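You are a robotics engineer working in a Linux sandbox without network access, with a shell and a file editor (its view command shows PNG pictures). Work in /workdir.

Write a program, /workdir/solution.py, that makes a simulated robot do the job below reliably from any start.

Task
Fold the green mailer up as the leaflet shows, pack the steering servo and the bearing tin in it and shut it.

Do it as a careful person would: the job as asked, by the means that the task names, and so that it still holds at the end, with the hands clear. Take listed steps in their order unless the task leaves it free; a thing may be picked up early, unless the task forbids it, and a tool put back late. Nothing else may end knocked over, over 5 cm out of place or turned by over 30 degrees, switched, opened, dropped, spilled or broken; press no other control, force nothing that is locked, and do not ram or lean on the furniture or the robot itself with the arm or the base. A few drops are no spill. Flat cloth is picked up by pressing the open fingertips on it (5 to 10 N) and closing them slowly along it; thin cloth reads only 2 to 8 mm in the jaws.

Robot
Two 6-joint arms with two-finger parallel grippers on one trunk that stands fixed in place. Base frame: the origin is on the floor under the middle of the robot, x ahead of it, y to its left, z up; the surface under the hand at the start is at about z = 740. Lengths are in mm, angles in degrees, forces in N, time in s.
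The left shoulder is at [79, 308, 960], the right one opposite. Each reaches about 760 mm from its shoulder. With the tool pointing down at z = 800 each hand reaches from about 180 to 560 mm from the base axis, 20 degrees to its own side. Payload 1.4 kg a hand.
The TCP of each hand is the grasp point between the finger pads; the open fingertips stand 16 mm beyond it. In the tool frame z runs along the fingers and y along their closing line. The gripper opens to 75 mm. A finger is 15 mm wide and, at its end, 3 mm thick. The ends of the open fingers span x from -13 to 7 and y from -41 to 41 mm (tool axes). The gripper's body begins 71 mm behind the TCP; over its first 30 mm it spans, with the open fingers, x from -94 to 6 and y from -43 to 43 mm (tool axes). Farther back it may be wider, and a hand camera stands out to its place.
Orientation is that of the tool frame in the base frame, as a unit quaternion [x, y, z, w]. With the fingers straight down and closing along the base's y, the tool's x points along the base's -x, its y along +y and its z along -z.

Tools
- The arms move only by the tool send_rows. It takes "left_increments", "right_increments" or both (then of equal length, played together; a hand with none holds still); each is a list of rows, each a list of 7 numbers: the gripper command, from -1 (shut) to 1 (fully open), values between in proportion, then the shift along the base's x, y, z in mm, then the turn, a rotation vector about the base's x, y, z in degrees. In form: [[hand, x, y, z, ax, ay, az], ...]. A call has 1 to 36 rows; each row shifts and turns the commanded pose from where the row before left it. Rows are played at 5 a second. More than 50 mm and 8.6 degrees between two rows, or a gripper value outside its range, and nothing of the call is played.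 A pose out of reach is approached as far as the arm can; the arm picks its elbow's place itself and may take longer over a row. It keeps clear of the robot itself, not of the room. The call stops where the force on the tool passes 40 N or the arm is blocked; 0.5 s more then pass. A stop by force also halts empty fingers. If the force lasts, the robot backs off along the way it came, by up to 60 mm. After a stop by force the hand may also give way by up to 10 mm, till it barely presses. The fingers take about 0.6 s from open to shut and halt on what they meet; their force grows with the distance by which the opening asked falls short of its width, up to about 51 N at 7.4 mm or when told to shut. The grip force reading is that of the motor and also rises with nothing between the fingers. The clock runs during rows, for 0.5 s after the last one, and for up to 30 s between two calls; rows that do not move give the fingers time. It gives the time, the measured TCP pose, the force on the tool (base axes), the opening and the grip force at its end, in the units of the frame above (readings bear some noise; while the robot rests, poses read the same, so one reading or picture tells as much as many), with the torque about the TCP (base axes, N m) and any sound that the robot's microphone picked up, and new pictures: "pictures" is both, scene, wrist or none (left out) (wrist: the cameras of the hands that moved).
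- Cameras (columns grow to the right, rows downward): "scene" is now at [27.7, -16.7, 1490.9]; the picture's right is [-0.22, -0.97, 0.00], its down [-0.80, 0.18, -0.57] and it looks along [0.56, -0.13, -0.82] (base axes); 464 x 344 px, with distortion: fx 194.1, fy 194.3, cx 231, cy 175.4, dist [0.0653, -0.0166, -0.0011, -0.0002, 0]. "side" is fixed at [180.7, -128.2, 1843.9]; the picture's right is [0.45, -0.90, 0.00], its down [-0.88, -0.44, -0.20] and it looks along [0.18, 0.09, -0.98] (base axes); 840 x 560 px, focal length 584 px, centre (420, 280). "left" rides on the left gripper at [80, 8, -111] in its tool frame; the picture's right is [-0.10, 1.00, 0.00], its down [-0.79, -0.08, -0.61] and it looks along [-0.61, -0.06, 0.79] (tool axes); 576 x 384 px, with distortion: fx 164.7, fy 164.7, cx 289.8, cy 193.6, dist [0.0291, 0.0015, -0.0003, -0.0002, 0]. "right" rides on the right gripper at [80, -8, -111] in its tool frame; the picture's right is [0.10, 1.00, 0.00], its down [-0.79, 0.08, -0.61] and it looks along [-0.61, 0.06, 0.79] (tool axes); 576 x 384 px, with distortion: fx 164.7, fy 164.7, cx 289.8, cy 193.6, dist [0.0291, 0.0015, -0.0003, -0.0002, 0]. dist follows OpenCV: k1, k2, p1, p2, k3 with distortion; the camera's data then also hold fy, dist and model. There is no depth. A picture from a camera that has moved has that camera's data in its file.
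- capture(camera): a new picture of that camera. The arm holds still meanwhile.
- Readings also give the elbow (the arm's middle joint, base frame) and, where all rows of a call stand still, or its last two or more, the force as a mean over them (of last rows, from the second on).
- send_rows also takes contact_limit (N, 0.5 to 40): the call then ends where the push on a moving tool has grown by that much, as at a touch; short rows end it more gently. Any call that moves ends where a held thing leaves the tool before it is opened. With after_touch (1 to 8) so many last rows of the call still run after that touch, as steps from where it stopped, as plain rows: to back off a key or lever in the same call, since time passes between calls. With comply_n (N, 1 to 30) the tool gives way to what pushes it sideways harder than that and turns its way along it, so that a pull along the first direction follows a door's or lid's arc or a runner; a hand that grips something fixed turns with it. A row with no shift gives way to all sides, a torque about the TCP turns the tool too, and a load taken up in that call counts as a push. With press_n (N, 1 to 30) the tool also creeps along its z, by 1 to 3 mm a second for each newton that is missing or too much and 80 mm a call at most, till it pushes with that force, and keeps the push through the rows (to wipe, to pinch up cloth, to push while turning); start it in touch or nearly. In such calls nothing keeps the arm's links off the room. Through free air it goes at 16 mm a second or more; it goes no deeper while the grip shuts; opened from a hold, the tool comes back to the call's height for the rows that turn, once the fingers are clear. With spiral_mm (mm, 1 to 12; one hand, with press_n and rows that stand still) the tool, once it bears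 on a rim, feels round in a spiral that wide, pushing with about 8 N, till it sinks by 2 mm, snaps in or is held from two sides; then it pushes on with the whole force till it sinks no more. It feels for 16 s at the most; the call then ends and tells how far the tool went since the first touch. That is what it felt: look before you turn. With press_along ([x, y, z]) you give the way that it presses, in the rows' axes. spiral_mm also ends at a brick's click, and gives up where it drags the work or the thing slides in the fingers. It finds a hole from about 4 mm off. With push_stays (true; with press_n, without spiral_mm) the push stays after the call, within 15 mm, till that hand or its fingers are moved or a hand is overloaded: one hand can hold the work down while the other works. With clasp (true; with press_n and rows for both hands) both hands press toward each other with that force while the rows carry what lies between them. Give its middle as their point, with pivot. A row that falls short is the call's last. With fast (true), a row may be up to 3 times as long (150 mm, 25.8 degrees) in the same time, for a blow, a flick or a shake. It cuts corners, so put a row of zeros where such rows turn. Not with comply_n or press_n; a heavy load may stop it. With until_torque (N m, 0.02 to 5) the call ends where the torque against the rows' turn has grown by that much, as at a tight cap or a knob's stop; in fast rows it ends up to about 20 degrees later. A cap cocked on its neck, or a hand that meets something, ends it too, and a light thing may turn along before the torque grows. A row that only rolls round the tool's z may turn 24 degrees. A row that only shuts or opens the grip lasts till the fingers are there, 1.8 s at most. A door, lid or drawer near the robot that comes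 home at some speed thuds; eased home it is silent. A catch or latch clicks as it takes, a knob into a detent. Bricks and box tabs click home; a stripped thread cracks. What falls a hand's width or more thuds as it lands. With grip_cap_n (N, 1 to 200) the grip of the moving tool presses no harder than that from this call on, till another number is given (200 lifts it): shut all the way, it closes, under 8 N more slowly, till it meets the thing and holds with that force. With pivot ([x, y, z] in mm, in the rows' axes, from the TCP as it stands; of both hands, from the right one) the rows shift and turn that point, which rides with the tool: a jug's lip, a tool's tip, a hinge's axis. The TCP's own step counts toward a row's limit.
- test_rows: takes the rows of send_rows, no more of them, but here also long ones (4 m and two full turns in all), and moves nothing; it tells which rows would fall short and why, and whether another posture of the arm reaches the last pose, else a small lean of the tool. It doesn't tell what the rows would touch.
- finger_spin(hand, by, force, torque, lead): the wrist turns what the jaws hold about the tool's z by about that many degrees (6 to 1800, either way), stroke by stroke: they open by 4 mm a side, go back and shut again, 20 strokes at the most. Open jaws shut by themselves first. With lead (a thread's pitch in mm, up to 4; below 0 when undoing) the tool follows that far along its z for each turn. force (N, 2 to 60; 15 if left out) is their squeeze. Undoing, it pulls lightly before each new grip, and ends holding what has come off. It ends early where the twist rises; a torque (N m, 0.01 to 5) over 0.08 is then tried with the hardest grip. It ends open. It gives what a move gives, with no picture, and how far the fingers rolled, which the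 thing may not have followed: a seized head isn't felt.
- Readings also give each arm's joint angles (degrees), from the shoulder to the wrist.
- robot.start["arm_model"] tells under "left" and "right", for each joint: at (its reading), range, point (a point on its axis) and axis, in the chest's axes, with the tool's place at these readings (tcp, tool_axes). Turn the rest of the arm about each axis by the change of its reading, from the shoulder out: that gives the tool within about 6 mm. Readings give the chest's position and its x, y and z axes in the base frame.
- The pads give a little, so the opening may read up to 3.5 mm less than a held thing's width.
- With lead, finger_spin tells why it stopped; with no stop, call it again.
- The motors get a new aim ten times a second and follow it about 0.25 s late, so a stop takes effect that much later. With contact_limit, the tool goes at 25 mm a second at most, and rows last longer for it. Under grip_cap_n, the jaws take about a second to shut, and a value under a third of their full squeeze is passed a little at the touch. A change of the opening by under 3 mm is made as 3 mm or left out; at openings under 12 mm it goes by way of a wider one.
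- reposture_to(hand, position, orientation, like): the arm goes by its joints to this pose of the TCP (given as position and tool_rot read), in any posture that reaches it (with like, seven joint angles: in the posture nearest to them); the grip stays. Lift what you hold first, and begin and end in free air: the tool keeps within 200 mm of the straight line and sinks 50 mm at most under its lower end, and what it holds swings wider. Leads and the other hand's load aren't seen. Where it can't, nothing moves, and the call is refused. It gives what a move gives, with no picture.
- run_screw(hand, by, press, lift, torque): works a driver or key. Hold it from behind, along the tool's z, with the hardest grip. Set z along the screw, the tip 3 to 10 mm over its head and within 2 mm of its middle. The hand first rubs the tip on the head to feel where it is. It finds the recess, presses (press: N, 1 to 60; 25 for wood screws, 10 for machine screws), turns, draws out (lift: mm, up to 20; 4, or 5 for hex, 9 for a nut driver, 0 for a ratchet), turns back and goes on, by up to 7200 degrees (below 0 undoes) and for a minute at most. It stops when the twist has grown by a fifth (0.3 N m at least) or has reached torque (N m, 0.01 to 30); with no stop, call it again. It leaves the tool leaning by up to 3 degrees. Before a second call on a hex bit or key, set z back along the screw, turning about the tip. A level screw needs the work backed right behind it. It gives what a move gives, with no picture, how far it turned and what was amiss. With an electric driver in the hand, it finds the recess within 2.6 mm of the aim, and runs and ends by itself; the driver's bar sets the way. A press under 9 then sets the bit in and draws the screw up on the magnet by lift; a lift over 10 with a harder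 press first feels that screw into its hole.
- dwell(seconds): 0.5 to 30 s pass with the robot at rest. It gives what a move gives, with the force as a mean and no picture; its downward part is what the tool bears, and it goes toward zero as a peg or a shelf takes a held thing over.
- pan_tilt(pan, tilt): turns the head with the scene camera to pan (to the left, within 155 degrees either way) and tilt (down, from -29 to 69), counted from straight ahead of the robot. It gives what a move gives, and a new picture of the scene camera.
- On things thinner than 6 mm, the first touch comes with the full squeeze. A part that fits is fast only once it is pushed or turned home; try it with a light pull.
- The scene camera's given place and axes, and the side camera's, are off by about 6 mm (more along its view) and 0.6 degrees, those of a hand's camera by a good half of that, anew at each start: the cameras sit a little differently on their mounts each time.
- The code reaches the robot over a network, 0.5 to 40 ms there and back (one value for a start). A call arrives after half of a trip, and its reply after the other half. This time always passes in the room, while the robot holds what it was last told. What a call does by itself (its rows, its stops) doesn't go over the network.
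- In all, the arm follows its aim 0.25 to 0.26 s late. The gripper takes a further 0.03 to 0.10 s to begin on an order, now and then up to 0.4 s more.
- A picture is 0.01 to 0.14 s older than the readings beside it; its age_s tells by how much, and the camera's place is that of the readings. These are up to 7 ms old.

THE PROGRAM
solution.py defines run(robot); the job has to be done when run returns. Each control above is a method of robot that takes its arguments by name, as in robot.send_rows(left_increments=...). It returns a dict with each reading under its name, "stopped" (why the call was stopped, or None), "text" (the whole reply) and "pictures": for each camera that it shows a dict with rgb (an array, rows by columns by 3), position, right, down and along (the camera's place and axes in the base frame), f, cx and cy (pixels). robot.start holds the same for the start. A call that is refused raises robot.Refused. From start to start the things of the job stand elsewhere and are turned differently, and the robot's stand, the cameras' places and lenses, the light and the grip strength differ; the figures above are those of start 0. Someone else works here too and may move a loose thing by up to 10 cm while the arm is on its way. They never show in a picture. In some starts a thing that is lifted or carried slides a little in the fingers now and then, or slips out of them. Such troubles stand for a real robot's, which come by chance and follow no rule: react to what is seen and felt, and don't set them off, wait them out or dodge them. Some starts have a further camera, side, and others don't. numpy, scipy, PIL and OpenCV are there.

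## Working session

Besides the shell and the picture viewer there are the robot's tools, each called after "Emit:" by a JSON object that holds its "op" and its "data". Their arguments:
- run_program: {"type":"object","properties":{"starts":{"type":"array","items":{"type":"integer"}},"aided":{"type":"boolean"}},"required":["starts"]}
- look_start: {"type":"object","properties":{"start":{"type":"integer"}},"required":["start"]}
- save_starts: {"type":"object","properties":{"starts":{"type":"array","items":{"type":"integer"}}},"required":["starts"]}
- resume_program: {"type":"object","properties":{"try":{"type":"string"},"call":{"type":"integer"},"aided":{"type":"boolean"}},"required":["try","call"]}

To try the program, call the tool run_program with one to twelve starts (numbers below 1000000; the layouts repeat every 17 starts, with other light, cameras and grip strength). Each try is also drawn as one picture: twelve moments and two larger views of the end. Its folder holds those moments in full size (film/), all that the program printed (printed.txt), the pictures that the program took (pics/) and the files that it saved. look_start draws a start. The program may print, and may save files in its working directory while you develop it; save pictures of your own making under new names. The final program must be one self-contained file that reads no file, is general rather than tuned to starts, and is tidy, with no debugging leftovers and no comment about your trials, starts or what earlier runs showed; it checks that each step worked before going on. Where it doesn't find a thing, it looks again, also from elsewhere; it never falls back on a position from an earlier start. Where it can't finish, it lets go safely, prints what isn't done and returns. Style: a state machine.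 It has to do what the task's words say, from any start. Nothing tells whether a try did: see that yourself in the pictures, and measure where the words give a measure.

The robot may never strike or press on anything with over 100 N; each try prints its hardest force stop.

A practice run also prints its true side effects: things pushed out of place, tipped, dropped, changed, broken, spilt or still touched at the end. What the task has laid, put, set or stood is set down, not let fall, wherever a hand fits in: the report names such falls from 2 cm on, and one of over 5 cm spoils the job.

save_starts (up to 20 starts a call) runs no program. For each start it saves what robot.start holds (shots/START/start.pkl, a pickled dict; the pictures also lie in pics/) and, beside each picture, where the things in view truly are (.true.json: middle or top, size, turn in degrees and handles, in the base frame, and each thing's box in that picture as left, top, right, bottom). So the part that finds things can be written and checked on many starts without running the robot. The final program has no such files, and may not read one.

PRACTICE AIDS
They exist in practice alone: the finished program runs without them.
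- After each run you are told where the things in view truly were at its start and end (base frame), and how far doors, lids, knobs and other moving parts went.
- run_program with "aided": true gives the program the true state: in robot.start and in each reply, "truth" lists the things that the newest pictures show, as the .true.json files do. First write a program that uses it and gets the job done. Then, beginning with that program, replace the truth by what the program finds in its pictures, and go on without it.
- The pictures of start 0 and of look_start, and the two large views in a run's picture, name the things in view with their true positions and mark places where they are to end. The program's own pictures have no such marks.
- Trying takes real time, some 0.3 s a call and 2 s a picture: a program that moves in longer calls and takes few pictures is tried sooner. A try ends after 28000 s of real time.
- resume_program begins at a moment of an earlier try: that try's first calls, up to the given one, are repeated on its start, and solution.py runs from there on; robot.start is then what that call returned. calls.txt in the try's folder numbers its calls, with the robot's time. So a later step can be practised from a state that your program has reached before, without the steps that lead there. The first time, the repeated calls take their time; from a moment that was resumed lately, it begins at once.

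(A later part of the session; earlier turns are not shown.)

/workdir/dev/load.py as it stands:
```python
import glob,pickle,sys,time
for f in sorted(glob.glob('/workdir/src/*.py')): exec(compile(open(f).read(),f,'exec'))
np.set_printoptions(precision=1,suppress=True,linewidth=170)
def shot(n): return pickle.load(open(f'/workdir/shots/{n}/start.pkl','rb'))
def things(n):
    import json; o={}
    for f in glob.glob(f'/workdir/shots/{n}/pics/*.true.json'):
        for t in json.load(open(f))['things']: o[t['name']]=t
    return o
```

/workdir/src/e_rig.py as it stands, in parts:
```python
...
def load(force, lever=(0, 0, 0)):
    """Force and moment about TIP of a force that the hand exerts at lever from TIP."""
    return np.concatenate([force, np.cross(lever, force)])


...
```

```bash
cd /workdir && cat src/a_base.py src/b_card.py src/c_arm.py
```

```text
from typing import NamedTuple

import cv2
import numpy as np
from numpy.linalg import norm
from scipy.optimize import least_squares
from scipy.spatial.transform import Rotation

HANDS = ("left", "right")
EX, EY, EZ = np.eye(3)
FIELD = ((0, 900), (-750, 750))  # the part of the room that is searched, in x and y


def vec(*values):
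    return np.array(values, float)


def unit(v):
    return np.asarray(v, float) / norm(v)


def skew(v):
    return np.array([[0, -v[2], v[1]], [v[2], 0, -v[0]], [-v[1], v[0], 0]])


def turn(axis, degrees):
    k, a = skew(unit(axis)), np.radians(degrees)
    return np.eye(3) + np.sin(a) * k + (1 - np.cos(a)) * k @ k


def from_rotvec(degrees):
    return Rotation.from_rotvec(np.radians(degrees)).as_matrix()


def to_rotvec(matrix):
    return np.degrees(Rotation.from_matrix(matrix).as_rotvec())


def wrap(degrees):
    return (degrees + 180) % 360 - 180


def frame(z, x):
    """Tool axes with the fingers along z and the camera's side toward x."""
    z = unit(z)
    x = unit(np.asarray(x, float) - z * np.dot(x, z))
    return np.column_stack([x, np.cross(z, x), z])


# ------------------------------------------------------------------ the mailer
# Its own frame: x along the base to the right, y toward the lid, z up from the table.

CARD = 3.0


def mirrored(half):
    return half + [(-x, y) for x, y in reversed(half)]


def build_panels():
    """name: (parent, point on the crease, crease axis, outline in the flat blank)"""
    corner = [(52.5 + 22 * np.cos(a), 248.5 + 22 * np.sin(a)) for a in np.radians([0, 22, 45, 68, 90])]
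    notch = [(10.5, -113), (9.1, -107.8), (5.2, -103.9)]
    panels = {
        "base": (None, (0, 0), EX, mirrored([(90.7, -54), (90.7, 54)])),
        "front": ("base", (0, -54), -EX, mirrored([(0.1, -102.5)] + notch[::-1] + [(87.4, -113), (87.4, -54)])),
        "back": ("base", (0, 54), EX, mirrored([(87.4, 54), (87.4, 113)])),
        "lid": ("back", (0, 113), EX, mirrored([(79.2, 113), (79.2, 217.5)])),
        "tuck": ("lid", (0, 217.5), EX, mirrored([(74.5, 217.5)] + corner)),
    }
    ear = [(87.4, 57), (133, 57), (137, 61), (137, 96), (112, 110), (87.4, 111)]
    wing = [(79.2, 116), (90, 118), (102, 125.5), (115, 139), (129, 160), (129, 193), (79.2, 210.5)]
    for s, side in ((1, "R"), (-1, "L")):
        parts = {
            "outer": ("base", 90.7, [(90.7, -54.5), (149.9, -54.5), (149.9, 54.5), (90.7, 54.5)]),
            "top": ("outer" + side, 149.9, [(149.9, -51), (156.6, -51), (156.6, 51), (149.9, 51)]),
            "inner": ("top" + side, 156.6, [(156.6, -51), (214, -48), (214, 48), (156.6, 51)]),
            "front_ear": ("front", 87.4, [(x, -y) for x, y in reversed(ear)]),
            "back_ear": ("back", 87.4, ear),
            "wing": ("lid", 79.2, wing),
        }
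        for name, (parent, x, outline) in parts.items():
            panels[name + side] = (parent, (s * x, 0), -s * EY, [(s * a, b) for a, b in outline[::s]])
    return panels


PANELS = build_panels()
NAMES = list(PANELS)
CREASES = NAMES[1:]


def lineage(name):
    return [] if name == "base" else lineage(PANELS[name][0]) + [name]


def sample_outline(outline, pitch):
    """Points along an outline and the direction of the edge at each."""
    points, tangents = [], []
    for a, b in zip(outline, outline[1:] + outline[:1]):
        a, b = vec(*a, 0), vec(*b, 0)
        n = max(1, round(norm(b - a) / pitch))
        points += [a + (b - a) * (i + 0.5) / n for i in range(n)]
        tangents += [unit(b - a)] * n
    return np.array(points), np.array(tangents)


def fine_outline(outline):
    points = []
    for a, b in zip(outline, outline[1:] + outline[:1]):
        n = int(np.hypot(b[0] - a[0], b[1] - a[1]) // 25) + 1
        points += list(np.linspace(vec(*a, 0), vec(*b, 0), n, endpoint=False))
    return np.array(points)


EDGES = {name: sample_outline(panel[3], 4.0) for name, panel in PANELS.items()}
OUTLINES = {name: fine_outline(panel[3]) for name, panel in PANELS.items()}


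class Mailer:
    """Where the mailer lies and how far each crease is folded."""

    def __init__(self, origin, yaw, angles=None):
        self.origin, self.yaw = np.array(origin, float), float(yaw)
        self.angles = dict(angles or dict.fromkeys(CREASES, 0.0))

    def copy(self, **angles):
        return Mailer(self.origin, self.yaw, {**self.angles, **angles})

    @property
    def axes(self):
        return turn(EZ, self.yaw)

    def to_world(self, point):
        return np.asarray(point, float) @ self.axes.T + self.origin

    def to_own(self, point):
        return (np.asarray(point, float) - self.origin) @ self.axes

    def placements(self):
        """For each panel the rotation and shift that take the flat blank to the world."""
        placed = {"base": (self.axes, self.origin)}
        for name in CREASES:
            parent, point, axis, _ = PANELS[name]
            rot, shift = placed[parent]
            fold, pivot = turn(axis, self.angles[name]), vec(*point, CARD / 2)
            placed[name] = (rot @ fold, shift + rot @ (pivot - fold @ pivot))
        return placed


# ------------------------------------------------------------------ the arms

JOINTS = [0, 1, 3, 4, 5, 6]
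SOFTNESS = np.degrees(1 / vec(80, 80, 80, 15, 15, 10))  # degrees that a motor gives for each N m
FLEX = vec(0.04, 0.04, 0.04, 0.6, 0.5, 0.6)  # and the joint beyond the motor
DEADBAND = vec(0.37, 1.05, 0.86, 0.95, 0.92, 0.72)  # degrees that a joint trails by friction
BACKLASH = vec(0.2, 0.08, 0.04, 0.07, 0.07, 0.09)
TIP = vec(-1, 0, 16)  # midway between the fingertips, in the tool frame

# How an arm truly stands: joint offsets, sag of joints 2, 4 and 5, shift and tilt of the
# shoulder, shift and turn of the hand's camera. What is expected, and how far it may be off.
ERRORS_EXPECTED = vec(*[0] * 6, 0.07, 0.35, -0.45, 0, 0, 0, 0, -0.2, *[0] * 6)
ERRORS_SPREAD = vec(1, 1, 1, 4, 3, 4, 0.03, 0.2, 0.2, 20, 4, 4, 0.15, 0.2, 3, 3, 3, 0.3, 0.3, 0.3)


def turns(axis, degrees):
    k, a = skew(axis), np.radians(degrees)[:, None, None]
    return np.eye(3) + np.sin(a) * k + (1 - np.cos(a)) * (k @ k)


class Arm:
    """Kinematics of one arm. Joint angles come as rows; poses are those of TIP."""

    def __init__(self, hand, start):
        model, chest = start["arm_model"][hand], vec(*start["chest position"])
        self.hand = hand
        self.at = vec(*model["at"])[JOINTS]
        self.limits = np.array(model["range"])[JOINTS]
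        self.points = np.array(model["point"])[JOINTS] + chest
        self.axes = [unit(a) for a in np.array(model["axis"])[JOINTS]]
        self.tool = Rotation.from_matrix(np.transpose(model["tool_axes"])).as_matrix()
        self.tip = model["tcp"] + chest + self.tool @ TIP
        tip, axes = self.read_pose(start)
        camera = View(start["pictures"][hand])
        self.mount = axes.T @ (camera.position - tip), axes.T @ camera.axes
        self.errors = ERRORS_EXPECTED.copy()

    def read_pose(self, reply):
        axes = Rotation.from_quat(reply[self.hand + "_tool_rot"]).as_matrix()
        return reply[self.hand + "_position"] + axes @ TIP, axes

    def chain(self, q):
        """Tip, tool axes, and each joint's place and axis for an arm without errors."""
        rot, shift = np.tile(np.eye(3), (len(q), 1, 1)), np.zeros((len(q), 3))
        places, axes = [], []
        for point, axis, angle in zip(self.points, self.axes, (q - self.at).T):
            places.append(rot @ point + shift)
            axes.append(rot @ axis)
            rot = rot @ turns(axis, angle)
            shift = places[-1] - rot @ point
        return rot @ self.tip + shift, rot @ self.tool, np.stack(places, 1), np.stack(axes, 1)

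    def unchain(self, tips, tools):
        """Joint angles for poses of an arm without errors, and the room left to the joints' ends."""
        q = np.tile(vec(0, 35, 85, 55, 90, 0), (len(tips), 1))
        out = tips - 150 * tools[:, :, 2] - self.points[0]
        q[:, 0] = np.degrees(np.arctan2(out[:, 1], out[:, 0])) * self.axes[0][2]
        for _ in range(60):
            tip, tool, places, axes = self.chain(q)
            miss = np.hstack([tips - tip, 200 * np.radians(to_rotvec(tools @ tool.transpose(0, 2, 1)))])
            if abs(miss).max() < 0.01:
                break
            jac = np.concatenate([np.cross(axes, tip[:, None] - places), 200 * axes], 2)
            normal = jac @ jac.transpose(0, 2, 1) + 25 * np.eye(6)
            step = np.degrees(np.linalg.solve(normal, jac @ miss[..., None]))[..., 0]
            q += step / np.maximum(1, abs(step).max(1, keepdims=True) / 20)
        q[:, 5] = wrap(q[:, 5])
        room = np.minimum(q - self.limits[:, 0], self.limits[:, 1] - q).min(1)
        return q, np.where(abs(miss).max(1) < 0.5, room, -99)

    def sag(self, q):
        tip, tool, places, axes = self.chain(q)
        middles = np.concatenate([(places[:, 1:5] + places[:, 2:]) / 2, (tip + tool @ vec(-40, 0, -106))[:, None]], 1)
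        weights = vec(1.5, 1, 0.45, 0.4, 0.7)[:, None] * -9.81e-3 * EZ
        bent = np.zeros_like(q)
        for j, give in zip((1, 3, 4), self.errors[6:9]):
            moment = np.cross(middles[:, j - 1:] - places[:, j, None], weights[j - 1:]).sum(1)
            bent[:, j] = give * (moment * axes[:, j]).sum(1)
        return bent

    def shoulder(self):
        tilt = from_rotvec([*self.errors[12:14], 0])
        return tilt, self.errors[9:12] + self.points[0] - tilt @ self.points[0]

    def pose(self, q):
        """Where the hand truly is at these motor angles."""
        tip, tool, _, _ = self.chain(q + self.errors[:6] + self.sag(q))
        tilt, shift = self.shoulder()
        return tip @ tilt.T + shift, tilt @ tool

    def camera(self, q):
        tip, tool = self.pose(q)
        return tip + tool @ (self.mount[0] + self.errors[14:17]), tool @ from_rotvec(self.errors[17:]) @ self.mount[1]

    def solve(self, tips, tools):
        """Motor angles that truly put the hand at these poses, and the room left to the joints' ends."""
        tilt, shift = self.shoulder()
        q, room = self.unchain((np.array(tips) - shift) @ tilt, tilt.T @ np.array(tools))
        q = q - self.errors[:6] - self.sag(q)
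        return q, np.where(room > -99, np.minimum(q - self.limits[:, 0], self.limits[:, 1] - q).min(1), room)

    def torques(self, q, loads):
        """What each joint has to exert, in N m, for the tip to exert these forces and moments."""
        tip, _, places, axes = self.chain(q)
        return (np.concatenate([np.cross(axes, tip[:, None] - places), axes], 2) @ loads[..., None])[..., 0] / 1000
```

```bash
cd /workdir && cat src/d_sight.py src/g_job.py
```

```text
# ------------------------------------------------------------------ seeing

class View:
    """A picture with its camera."""

    def __init__(self, picture):
        self.position = np.array(picture["position"], float)
        self.axes = Rotation.from_matrix(np.transpose([picture[k] for k in ("right", "down", "along")])).as_matrix()
        self.focal = vec(picture["f"], picture.get("fy", picture["f"]))
        self.centre = vec(picture["cx"], picture["cy"])
        self.dist = np.array(picture.get("dist", np.zeros(5)), float)
        self.rgb = picture["rgb"].astype(np.float32)
        self.size = vec(*self.rgb.shape[1::-1])
        soft = cv2.GaussianBlur(self.rgb, (0, 0), 0.8)
        total = soft.sum(-1) + 25
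        self.green = (soft[..., 1] - soft[..., 0]) / total
        self.warm = (soft[..., 0] - soft[..., 2]) / total
        self.red = self.rgb[..., 0].copy()

    def project(self, points):
        own = (points - self.position) @ self.axes
        flat = own[..., :2] / np.maximum(own[..., 2:], 5)
        r2 = np.minimum((flat * flat).sum(-1, keepdims=True), 6)
        k1, k2, p1, p2, _ = self.dist
        bent = flat * (1 + k1 * r2 + k2 * r2 * r2 + 2 * (flat @ vec(p2, p1))[..., None]) + r2 * vec(p2, p1)
        return np.clip(bent * self.focal + self.centre, -4000, 4000)

    def shows(self, points, margin=3):
        pixels = self.project(points)
        own = (points - self.position) @ self.axes
        inside = ((pixels > margin) & (pixels < self.size - 1 - margin)).all(-1)
        return inside & (own[..., 2] > 20) & (np.hypot(own[..., 0], own[..., 1]) < 2.2 * own[..., 2])

    def gradient(self, points, normals):
        """Pixels that each point's image moves along its normal for a millimetre along x, y and z."""
        here = self.project(points)
        return np.stack([((self.project(points + 0.1 * e) - here) * normals).sum(1) * 10 for e in np.eye(3)], 1)


def sample(image, pixels):
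    return cv2.remap(image, pixels.astype(np.float32), None, cv2.INTER_LINEAR, borderValue=0)


def cover(mailer, view):
    """The pixels that the mailer covers, at twice the picture's size."""
    mask = np.zeros((int(view.size[1] * 2), int(view.size[0] * 2)), np.uint8)
    for name, (rot, shift) in mailer.placements().items():
        faces = [view.project((OUTLINES[name] + z * EZ) @ rot.T + shift) for z in (0, CARD)]
        a, b = [np.round((face * 2 + 0.5) * 8).astype(np.int32) for face in faces]
        for polygon in [a, b, *np.stack([a, np.roll(a, 1, 0), np.roll(b, 1, 0), b], 1)]:
            cv2.fillPoly(mask, [polygon], 255, shift=3)
    return mask


def silhouette(mailer, view):
    """Points on the mailer's outline in the picture: panel, place, pixel and outward normal."""
    mask, found = cover(mailer, view), []
    for index, (name, (rot, shift)) in enumerate(mailer.placements().items()):
        points, tangents = EDGES[name]
        low, tangents = points @ rot.T + shift, tangents @ rot.T
        high = low + CARD * rot[:, 2]
        at_low, at_high = view.project(low), view.project(high)
        normals = (view.project(low + 0.5 * tangents) - at_low)[:, ::-1] * [1, -1]
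        normals /= norm(normals, axis=1, keepdims=True) + 1e-9
        outward = view.project(low + 0.5 * np.cross(tangents, rot[:, 2])) - at_low
        normals *= np.sign((outward * normals).sum(1, keepdims=True))
        upper = ((at_high - at_low) * normals).sum(1, keepdims=True) > 0
        places, pixels = np.where(upper, high, low), np.where(upper, at_high, at_low)
        beyond = pixels[:, None] + normals[:, None] * vec(1.2, 2.5, 4)[:, None]
        keep = view.shows(places) & (sample(mask, beyond * 2 + 0.5) < 60).all(1)
        found.append((np.full(keep.sum(), index), places[keep], pixels[keep], normals[keep]))
    return [np.concatenate(part) for part in zip(*found)]


def find_outline(view, pixels, normals, reach):
    """How far along each normal green card gives way to the table, and whether it does."""
    steps = np.arange(-reach - 3, reach + 3.01, 0.5)
    line = pixels[:, None] + normals[:, None] * steps[:, None]
    green, warm, red = [sample(image, line) for image in (view.green, view.warm, view.red)]
    card, table = green > 0.025, (green < 0) & (warm > 0.05)
    c = np.arange(6, len(steps) - 6)
    rise = red[:, c + 1] - red[:, c - 1]
    edge = (card[:, c - 6] | card[:, c - 4]) & table[:, c + 4] & table[:, c + 6]
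    edge &= (rise >= np.roll(rise, 1, 1)) & (rise >= np.roll(rise, -1, 1))
    edge &= (rise > 0.2 * (red[:, c + 5] - red[:, c - 5])) & (red[:, c + 5] > 1.25 * red[:, c - 5])
    nearest = c[np.where(edge, abs(steps[c]), 1e3).argmin(1)]
    window = red[np.arange(len(pixels))[:, None], nearest[:, None] + np.arange(-5, 6)]
    dark, light = window[:, :2].mean(1, keepdims=True), window[:, -2:].mean(1, keepdims=True)
    share = np.clip((window[:, 2:-2] - dark) / np.maximum(light - dark, 1), 0, 1)
    return steps[nearest] + 1.75 - 0.5 * share.sum(1), edge.any(1)


def robust_step(jacobian, misses, scale, spread, drift):
    """A Gauss-Newton step that discounts outliers. The unknowns are already drift from their expected values."""
    prior, step = np.diag(1 / spread**2), np.zeros(len(spread))
    for widen in (3, 1, 1, 1, 1):
        weights = 0.25 / (scale**2 + ((misses - jacobian @ step) / widen) ** 2)
        information = jacobian.T @ (jacobian * weights[:, None]) + prior
        step = np.linalg.solve(information, jacobian.T @ (weights * misses) - prior @ drift)
    return step, information


def place_camera(mailer, view, reaches):
    """Moves the view's camera till the mailer's outline fits. Gives the fit's covariance, or None."""
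    position, axes, drift = view.position, view.axes, np.zeros(7)
    for reach in reaches:
        _, places, pixels, normals = silhouette(mailer, view)
        if len(places) < 60:
            return None
        misses, seen = find_outline(view, pixels, normals, reach)
        places, misses = places[seen], misses[seen] - drift[6]
        gradient = view.gradient(places, normals[seen])
        jacobian = np.hstack([-gradient, -np.radians(np.cross(places - view.position, gradient)), np.ones((len(places), 1))])
        step, information = robust_step(jacobian, misses, max(0.5, reach / 6), vec(15, 15, 15, 4, 4, 4, 0.3), drift)
        drift += step
        view.position, view.axes = position + drift[:3], from_rotvec(drift[3:6]) @ axes
    if (abs(misses - jacobian @ step) < 0.7).sum() < max(100, 0.7 * len(misses)):
        return None
    return np.linalg.inv(information)[:6, :6]


def levers(mailer, panels, places, creases):
    """How each place moves with the mailer's x, y and yaw and with each of these creases."""
    placed = mailer.placements()
    moves = [np.broadcast_to(EX, places.shape), np.broadcast_to(EY, places.shape), np.radians(np.cross(EZ, places - mailer.origin))]
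    for name in creases:
        rot, shift = placed[name]
        _, point, axis, _ = PANELS[name]
        carried = np.array([name in lineage(other) for other in NAMES])[panels]
        moves.append(np.radians(np.cross(rot @ axis, places - rot @ vec(*point, CARD / 2) - shift)) * carried[:, None])
    return np.stack(moves, 2)


def track(mailer, views, creases=(), reaches=(20, 14, 10, 6, 4, 3, 3)):
    """Fits the mailer's place and the angles of these creases to the views."""
    own = 3 + len(creases)
    spread = np.concatenate([vec(15, 15, 6), np.full(len(creases), 15.0)] + [vec(0.7, 0.7, 0.7, 0.15, 0.15, 0.15, 0.3)] * len(views))
    drift, fitted = np.zeros(len(spread)), mailer
    for reach in reaches:
        blocks, all_misses = [], []
        for i, view in enumerate(views):
            panels, places, pixels, normals = silhouette(fitted, view)
            if not len(places):
                continue
            misses, seen = find_outline(view, pixels, normals, reach)
            panels, places, gradient = panels[seen], places[seen], view.gradient(places[seen], normals[seen])
            block, camera = np.zeros((len(places), len(spread))), slice(own + 7 * i, own + 7 * i + 7)
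            block[:, :own] = (gradient[:, None] @ levers(fitted, panels, places, creases))[:, 0]
            block[:, camera] = np.hstack([-gradient, -np.radians(np.cross(places - view.position, gradient)), np.ones((len(places), 1))])
            blocks.append(block)
            all_misses.append(misses[seen] - block[:, camera] @ drift[camera])
        step, information = robust_step(np.vstack(blocks), np.concatenate(all_misses), max(0.5, reach / 6), spread, drift)
        drift += step
        fitted = Mailer(mailer.origin + vec(*drift[:2], 0), mailer.yaw + drift[2], mailer.angles)
        for name, change in zip(creases, drift[3:]):
            fitted.angles[name] += change
    return fitted


def top_view(view, image, height, pitch):
    """The image laid out on the level plane at that height: rows along x, columns along y."""
    grid = np.stack(np.meshgrid(np.arange(*FIELD[0], pitch), np.arange(*FIELD[1], pitch), [height], indexing="ij"), -1)[:, :, 0]
    pixels = np.where(view.shows(grid, 0)[..., None], view.project(grid), -9)
    return sample(image, pixels)


def find_blank(view, table):
    """The flat blank's rough place, and the share of it that shows green."""
    pitch, half = 5, 62
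    evidence = (view.green > 0.025).astype(np.float32) - ((view.green < 0) & (view.warm > 0.05))
    plan = np.pad(top_view(view, evidence, table + CARD, pitch), half)
    best = (-np.inf,)
    for yaw in range(-180, 180, 3):
        shape = np.zeros((2 * half + 1,) * 2, np.uint8)
        for outline in OUTLINES.values():
            cells = (outline @ turn(EZ, yaw).T)[:, 1::-1] / pitch + half
            cv2.fillPoly(shape, [np.round(cells * 8).astype(np.int32)], 1, shift=3)
        pattern = (2.0 * shape - cv2.dilate(shape, np.ones((7, 7)))).astype(np.float32)
        _, score, _, (column, row) = cv2.minMaxLoc(cv2.matchTemplate(plan, pattern, cv2.TM_CCORR))
        best = max(best, (score / abs(pattern).sum(), yaw, row, column))
    score, yaw, row, column = best
    return Mailer([FIELD[0][0] + row * pitch, FIELD[1][0] + column * pitch, table], yaw), score


# ------------------------------------------------------------------ the job

TABLE = 740.0

# Where a hand looks at the blank from: ahead of, outward of and above its middle; the fingers'
# slope ahead and inward; the camera's bearing from the robot's side outward.
LOOKOUTS = [(-40, 60, 150, 0, 0, 30), (-20, -30, 80, 0.1, 0.3, 70), (-60, 120, 80, 0.1, 0.8, 90),
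            (0, 130, 90, 0, 0.9, 0), (-70, 100, 100, 0.1, -0.3, -20), (-70, 0, 80, 0.8, 0.1, 30),
            (10, 40, 120, 0.3, -0.2, 110), (20, 120, 150, 0.6, 0.5, 120), (-30, 70, 70, 0.2, 0.2, 50)]


def posture(side, ahead, inward, bearing):
    """Tool axes for the left (side 1) or right (side -1) hand."""
    return frame([ahead, -side * inward, -1], turn(EZ, -side * bearing) @ -EX)


class Job:
    def __init__(self, robot):
        self.rig = Rig(robot)
        self.left, self.right = self.rig.hands.values()
        self.mailer = None

    def park(self, *hands):
        paths = {}
        for hand in hands:
            tip, _ = hand.aimed()
            home = vec(240, 420 * hand.side, TABLE + 210)
            paths[hand] = [Way(vec(*tip[:2], max(tip[2], TABLE + 80))), Way(home, posture(hand.side, 0, 0, 0))]
        self.rig.move(paths, pace=45)

    def learn_arms(self):
        rig = self.rig
        self.park(self.left, self.right)
        scene = rig.survey()
        blank, score = find_blank(scene, TABLE)
        self.mailer, sightings = blank, []
        for hand in (self.left, self.right):
            count = 0
            for ahead, out, up, *lean in LOOKOUTS:
                spot = vec(np.clip(blank.origin[0], 330, 450) + ahead, blank.origin[1] + hand.side * out, TABLE + up)
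                way = Way(spot, posture(hand.side, *lean), 75)
                if not hand.reaches([way], 10):
                    continue
                rig.move({hand: [way, Way(rows=2)]}, pace=45)
                view = rig.look(hand)
                view.position = blank.to_world(self.mailer.to_own(view.position))
                view.axes = blank.axes @ self.mailer.axes.T @ view.axes
                covariance = place_camera(blank, view, (28, 20, 14, 10, 6, 4, 3, 3))
                if covariance is not None:
                    sightings.append((hand, hand.angles, view, covariance))
                    count += 1
                    if count == 2:
                        self.mailer, _ = calibrate((self.left, self.right), sightings, blank)
            self.park(hand)
        self.mailer, miss = calibrate((self.left, self.right), sightings, blank)
        print(len(sightings), miss, self.mailer.origin, self.mailer.yaw, self.left.errors, self.right.errors)
```

```bash
cd /workdir && cat src/e_rig.py
```

```text
# ------------------------------------------------------------------ moving

class Trouble(Exception):
    """A step went wrong; the hands have to get clear and the scene be looked at anew."""


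def load(force, lever=(0, 0, 0)):
    """Force and moment about TIP of a force that the hand exerts at lever from TIP."""
    return np.concatenate([force, np.cross(lever, force)])


class Way(NamedTuple):
    """A waypoint of TIP. What is left out stays as it was; push is the force, or load, that the hand is to exert."""
    tip: object = None
    tool: object = None
    opening: object = None
    push: object = None
    rows: object = None


class Hand(Arm):
    """An arm with what it was last told. Commands lead the aim by the joints' friction and by the push."""

    def __init__(self, hand, start):
        super().__init__(hand, start)
        self.side = 1 if hand == "left" else -1
        self.usual_lead = np.zeros(6)
        self.opening = start[hand + "_gripper_width"]
        self.restart(start)

    def restart(self, reply):
        self.sent = self.read_pose(reply)
        self.heading, self.lead, self.push = np.zeros(6), np.zeros(6), np.zeros(6)
        self.read(reply)
        self.aim = self.motors.copy()

    def read(self, reply):
        tip, tool = self.read_pose(reply)
        self.motors = self.unchain(tip[None], tool[None])[0][0]
        self.width, self.force = reply[self.hand + "_gripper_width"], vec(*reply[self.hand + "_wrist_force"])

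    @property
    def angles(self):
        return self.motors - BACKLASH * self.heading - FLEX * self.torques(self.motors[None], self.push[None])[0]

    def now(self):
        return [part[0] for part in self.pose(self.angles[None])]

    def aimed(self):
        return [part[0] for part in self.pose(self.aim[None])]

    def reaches(self, ways, room=2):
        return self.solve([w.tip for w in ways], [w.tool for w in ways])[1].min() > room

    def trace(self, ways, pace, swing):
        """Joint angles, opening and push for each row of a way through these waypoints."""
        (tip, tool), opening, push, steps = self.aimed(), self.opening, self.push, []
        for way in ways:
            shift = np.zeros(3) if way.tip is None else way.tip - tip
            twist = np.zeros(3) if way.tool is None else to_rotvec(way.tool @ tool.T)
            widen = 0 if way.opening is None else way.opening - opening
            press = np.zeros(6) if way.push is None else np.pad(way.push, (0, 6 - len(way.push))) - push
            rows = way.rows or int(max(norm(shift) / pace, norm(twist) / swing, abs(widen) / 25, norm(press[:3]) / 5)) + 1
            for share in np.arange(1, rows + 1) / rows:
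                steps.append((tip + share * shift, from_rotvec(share * twist) @ tool, opening + share * widen, push + share * press))
            tip, tool, opening, push = steps[-1]
        tips, tools, openings, pushes = map(np.array, zip(*steps))
        q, room = self.solve(tips, tools)
        if room.min() < 0:
            raise Trouble(f"the {self.hand} hand can't reach {tips[room.argmin()].round()}")
        return q, openings, pushes

    def command(self, q, openings, pushes):
        """Rows for send_rows that take the joints along q."""
        leads = []
        for target in q:
            travel = target - self.aim
            self.heading = np.clip(self.heading + travel / 0.2, -1, 1)
            self.lead = self.usual_lead + (self.lead - self.usual_lead) * np.exp(-abs(travel) / 3)
            self.aim = target
            leads.append(self.lead + (DEADBAND + BACKLASH) * self.heading)
        commanded = np.clip(q + leads + (SOFTNESS + FLEX) * self.torques(q, pushes), self.limits[:, 0] + 0.7, self.limits[:, 1] - 0.7)
        rows = []
        for tip, tool, opening in zip(*self.chain(commanded)[:2], openings):
            shift = tip - self.sent[0] - (tool - self.sent[1]) @ TIP
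            rows.append([opening / 37.5 - 1, *shift, *to_rotvec(tool @ self.sent[1].T)])
            self.sent = tip, tool
        self.opening, self.push = openings[-1], pushes[-1]
        return np.array(rows)

    def mend(self):
        """Changes the leads so that each joint makes up what it lacks of its aim."""
        lack = self.aim - self.angles
        lacking = abs(lack) > 0.07
        onward = lacking & (np.sign(lack) * self.heading > 0.9)
        self.usual_lead += 0.15 * lack * (abs(self.heading) > 0.9)
        self.lead += lack * np.where(onward, 1, 0.4 * lacking)
        self.heading = np.where(lacking, np.sign(lack), self.heading)


class Rig:
    """Both hands and the cameras."""

    def __init__(self, robot):
        self.robot = robot
        self.hands = {name: Hand(name, robot.start) for name in HANDS}

    def take(self, reply):
        for hand in self.hands.values():
            hand.read(reply)
        short = [value for key, value in reply.items() if "out of reach" in key]
        if reply["stopped"] or short:
            for hand in self.hands.values():
                hand.restart(reply)
            raise Trouble(reply["stopped"] or short[0])

    def move(self, paths, pace=30, swing=7, **options):
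        """Takes each hand of paths through its waypoints, at so many millimetres and degrees a row."""
        traces = {hand: hand.trace(ways, pace, swing) for hand, ways in paths.items()}
        count = max(len(q) for q, _, _ in traces.values())
        rows = np.array([hand.command(*[np.concatenate([part, part[[-1] * (count - len(part))]]) for part in trace])
                         for hand, trace in traces.items()])
        splits = np.maximum(norm(rows[..., 1:4], axis=2) / 49, norm(rows[..., 4:], axis=2) / 8.4).max(0).astype(int) + 1
        rows[..., 1:] /= splits[:, None]
        rows = np.repeat(rows, splits, 1)
        for first in range(0, rows.shape[1], 36):
            parts = {hand.hand + "_increments": part[first:first + 36].tolist() for hand, part in zip(traces, rows)}
            self.take(self.robot.send_rows(**parts, **options))

    def settle(self, hands, within=1.5):
        """Brings hands that are in free air right onto their aims."""
        self.move({hand: [Way(rows=1)] for hand in hands})
        for _ in range(4):
            off = [hand for hand in hands if norm(hand.now()[0] - hand.aimed()[0]) > within]
            if not off:
                return
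            for hand in off:
                hand.mend()
            self.move({hand: [Way(rows=2)] for hand in off})

    def wait(self, seconds):
        self.take(self.robot.dwell(seconds=seconds))

    def look(self, hand):
        view = View(self.robot.capture(camera=hand.hand)["pictures"][hand.hand])
        view.position, view.axes = [part[0] for part in hand.camera(hand.angles[None])]
        return view

    def survey(self):
        return View(self.robot.capture(camera="scene")["pictures"]["scene"])


def calibrate(hands, sightings, mailer):
    """Fits the arms' errors and the blank's place to sightings: hand, joint angles, view and covariance.

    Each sighting's camera was fitted to the blank as it lies in mailer. Gives the blank and the typical miss."""
    size = len(ERRORS_EXPECTED)
    slack = np.diag(vec(0.5, 0.5, 0.5, 0.1, 0.1, 0.1) ** 2)
    groups = []
    for hand in hands:
        own = [s for s in sightings if s[0] is hand]
        if own:
            groups.append((hand, np.array([s[1] for s in own]), mailer.to_own([s[2].position for s in own]),
                           mailer.axes.T @ np.array([s[2].axes for s in own]),
                           np.array([np.linalg.inv(np.linalg.cholesky(s[3] + slack)) for s in own])))

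    def moved(x):
        return Mailer(mailer.origin + x[-4:-1] * vec(10, 10, 1), mailer.yaw + 1.5 * x[-1])

    def misses(x):
        blank, parts = moved(x), []
        for i, (hand, q, positions, axes, whiten) in enumerate(groups):
            hand.errors = ERRORS_EXPECTED + ERRORS_SPREAD * x[i * size:(i + 1) * size]
            position, rot = hand.camera(q)
            miss = np.hstack([blank.to_world(positions) - position, to_rotvec(blank.axes @ axes @ rot.transpose(0, 2, 1))])
            parts.append((whiten @ miss[..., None]).ravel())
        return np.concatenate(parts + [x])

    x = least_squares(misses, np.zeros(len(groups) * size + 4), method="lm", xtol=1e-4).x
    return moved(x), np.sqrt(np.mean(misses(x)[:-len(x)] ** 2))
```

```bash
cd /workdir && cat dev/geo.py dev/plan.py dev/sheet.py dev/lg.py; ls runs/047_start15 runs/046_start15; python3 -c "
import json
for n in (15,):
    t=json.load(open('shots/%d/pics/000_scene.true.json'%n))
    for x in (t if isinstance(t,list) else t['things']): 
        if 'now' not in x: print(x)
"
```

```text
# dev-only geometry: hand shape, clearances
from scipy.spatial import cKDTree
def finger_pts(sgn,opening):
    o=[]
    for h in np.r_[0:24:4,24:66:7]:
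        th=np.interp(h,[0,20,40,62],[3,7,13,22]); x0=np.interp(h,[0,45,62],[-6,-49,-87]); x1=np.interp(h,[0,20],[6,9])
        for x in np.linspace(x0,x1,max(3,int((x1-x0)/8))):
            for y in(0,th): o.append((x,sgn*(opening/2+y),-h))
    return np.array(o)
def boxpts(lo,hi,p=14):
    g=np.stack(np.meshgrid(*[np.linspace(a,b,max(2,int((b-a)/p)+1)) for a,b in zip(lo,hi)]),-1).reshape(-1,3)
    return g[((g==lo)|(g==hi)).any(1)]
BODY=np.vstack([boxpts((-93,-45,-100),(7,45,-70)),[(-43+29*np.cos(a),29*np.sin(a),-h) for a in np.arange(0,6.28,.52) for h in range(100,170,16)],boxpts((66,-22,-158),(108,22,-114)),boxpts((-10,-10,-150),(66,10,-135))])
def hand_pts(tip,tool,opening):
    P=np.vstack([finger_pts(1,opening),finger_pts(-1,opening),BODY]); return P@tool.T+tip,-P[:,2]
def arm_spheres(A,tip,tool):
    q,room=A.unchain(tip[None],tool[None]); P=A.chain(q)[2][0]
    C=[P[5],P[4],P[3],(P[3]+P[4])/2]+[P[2]+(P[3]-P[2])*t for t in np.arange(0,1,.15)]
    return np.array(C),np.array([32,36,40,36]+[45]*7),q[0],room[0]
def cloud(A,tip,tool,opening):
    C,r,q,room=arm_spheres(A,tip,tool); P,_=hand_pts(tip,tool,opening)
    return np.vstack([P,C]),np.r_[np.zeros(len(P)),r],room
def pair_gap(a,b):
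    n=11; d=cKDTree(a[0][:-n]).query(b[0][:-n])[0].min()
    d=min(d,(norm(a[0][-n:,None]-b[0],axis=2)-a[1][-n:,None]-b[1]).min(),(norm(b[0][-n:,None]-a[0],axis=2)-b[1][-n:,None]-a[1]).min()); return d
def body_gap(a,X=170,Z0=870,Z1=895):
    P,r=a[:2]; u=P[:,0]-X; v=np.maximum(P[:,2]-Z1,Z0-P[:,2])
    return (np.hypot(np.maximum(u,0),np.maximum(v,0))+np.minimum(np.maximum(u,v),0)-r).min()
def poly_dist(P,outline):
    o=np.array(outline,float); a=o; b=np.roll(o,-1,0); d=b-a; p=P[:,None,:2]
    t=np.clip(((p-a)*d).sum(2)/(d*d).sum(1),0,1); e=norm(p-a-t[...,None]*d,axis=2).min(1)
    ins=(((a[:,1]>p[...,1])!=(b[:,1]>p[...,1]))&(p[...,0]<a[:,0]+(p[...,1]-a[:,1])*d[:,0]/(d[:,1]+1e-12))).sum(1)%2==1
    return np.hypot(np.where(ins,0,e),np.maximum(abs(P[:,2]-1.5)-1.5,0))
def card_gaps(m,P,r=0):
    return {n:(poly_dist((P-t)@R,PANELS[n][3])-r).min() for n,(R,t) in m.placements().items()}
exec(open('/workdir/dev/load.py').read()); exec(open('/workdir/dev/geo.py').read())
S0=shot(15); ARMS={1:Arm('left',S0),-1:Arm('right',S0)}
def lean(m,side,ahead,inward,bearing):
    return turn(EZ,m.yaw+90)@posture(side,np.tan(np.radians(ahead)),np.tan(np.radians(inward)),bearing)
def rate(m,side,tip,tool,opening,touch=(),other=None,hmin=14):
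    A=ARMS[side]; c=cloud(A,tip,tool,opening); P,h=hand_pts(tip,tool,opening); h=np.r_[h,np.full(11,300)]
    o={'room':c[2],'body':body_gap(c),'table':((c[0][:,2]-c[1]-740)[h>25]).min()}
    if other is not None: o['other']=pair_gap(c,other)
    for n,(R,t) in m.placements().items():
        if all(abs(m.angles[k])<1 for k in lineage(n)): continue
        d=poly_dist((c[0]-t)@R,PANELS[n][3])-c[1]
        o[n]=d[h>hmin].min() if n in touch else d.min()
    return o
def brief(o,k=5): return ' '.join('%s %.0f'%(n,v) for n,v in o.items() if n in('room','other') or v<(40 if n=='body' else 22))
"""sheet.py run cam idx,idx.. [x0 y0 x1 y1 scale cols gamma]"""
import sys,glob,pickle,cv2,numpy as np
d=glob.glob('/workdir/runs/%03d_*'%int(sys.argv[1]))[0]
L=pickle.load(open(d+'/log.pkl','rb'))
a=sys.argv[4:]
L={l.get('n',i):l for i,l in enumerate(L)}
ims=[]
for it in sys.argv[3].split(','):
  rng=range(int(it.split('-')[0]),int(it.split('-')[-1])+1)
  for i in rng:
    for cam in sys.argv[2].split(','):
        p=L[i]['r'].get('pictures',{}).get(cam) if i in L else None
        if p is None: continue
        im=p['rgb'][...,::-1]
        if a: x0,y0,x1,y1=map(int,a[:4]); im=im[y0:y1,x0:x1]
        s=float(a[4]) if len(a)>4 else 1
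        g=float(a[6]) if len(a)>6 else .7
        im=cv2.resize((255*(im/255.)**g).astype('uint8'),None,fx=s,fy=s,interpolation=cv2.INTER_CUBIC if s>=1 else cv2.INTER_AREA)
        cv2.putText(im,f"{i} {cam[0]} {L[i]['tag']}",(4,16),0,.55,(0,0,255),2); ims.append(im)
n=int(a[5]) if len(a)>5 else 3
H=max(i.shape[0] for i in ims); W=max(i.shape[1] for i in ims)
ims=[np.pad(i,((0,H-i.shape[0]),(0,W-i.shape[1]),(0,0))) for i in ims]
ims+=[0*ims[0]]*(-len(ims)%n)
cv2.imwrite('/workdir/tmp/a.png',np.vstack([np.hstack(ims[i:i+n]) for i in range(0,len(ims),n)]))
"""lg.py run hand first last"""
import sys,glob,pickle,numpy as np
L=pickle.load(open(glob.glob('/workdir/runs/%03d_*'%int(sys.argv[1]))[0]+'/log.pkl','rb')); h=sys.argv[2]
for l in L:
    r=l['r']
    if int(sys.argv[3])<=l['n']<=int(sys.argv[4]) and h+'_position' in r: print(l['n'],l['name'][:4],r['time'],r[h+'_position'],'F',r[h+'_wrist_force'],'T',r[h+'_wrist_torque'],'w',r[h+'_gripper_width'],'g',r[h+'_grasp_force'],{k:v for k,v in r.items() if 'sound' in k or 'hear' in k},(r['stopped'] or '')[:50])
runs/046_start15:
calls.txt
ck_383_rollL.pkl
ck_404_wingR.pkl
ck_423_wingL.pkl
ck_452_shut.pkl
film
film.png
log.pkl
pics
printed.txt
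solution.py

runs/047_start15:
calls.txt
film
film.png
log.pkl
pics
printed.txt
solution.py
{'name': 'green mailer', 'centre': [364.0, -44.0, 741.0], 'size': [181.0, 108.0, 3.0], 'yaw': -73.0, 'tilt': 0, 'foot_top_z': [740.0, 743.0], 'box': [195, 169, 241, 206]}
{'name': 'steering servo', 'centre': [481.0, 223.0, 750.0], 'size': [54.0, 32.0, 20.0], 'yaw': -75.0, 'tilt': 0, 'foot_top_z': [740.0, 760.0], 'box': [150, 172, 160, 180]}
{'name': 'green mailer inside', 'top': [367.0, -43.0, 743.0], 'size': [137.0, 81.0], 'yaw': -73.0}
{'name': 'bearing tin', 'centre': [467.0, -410.0, 748.0], 'size': [47.0, 47.0, 16.0], 'yaw': -74.0, 'tilt': 0, 'foot_top_z': [740.0, 756.0], 'box': [279, 149, 290, 158]}
```

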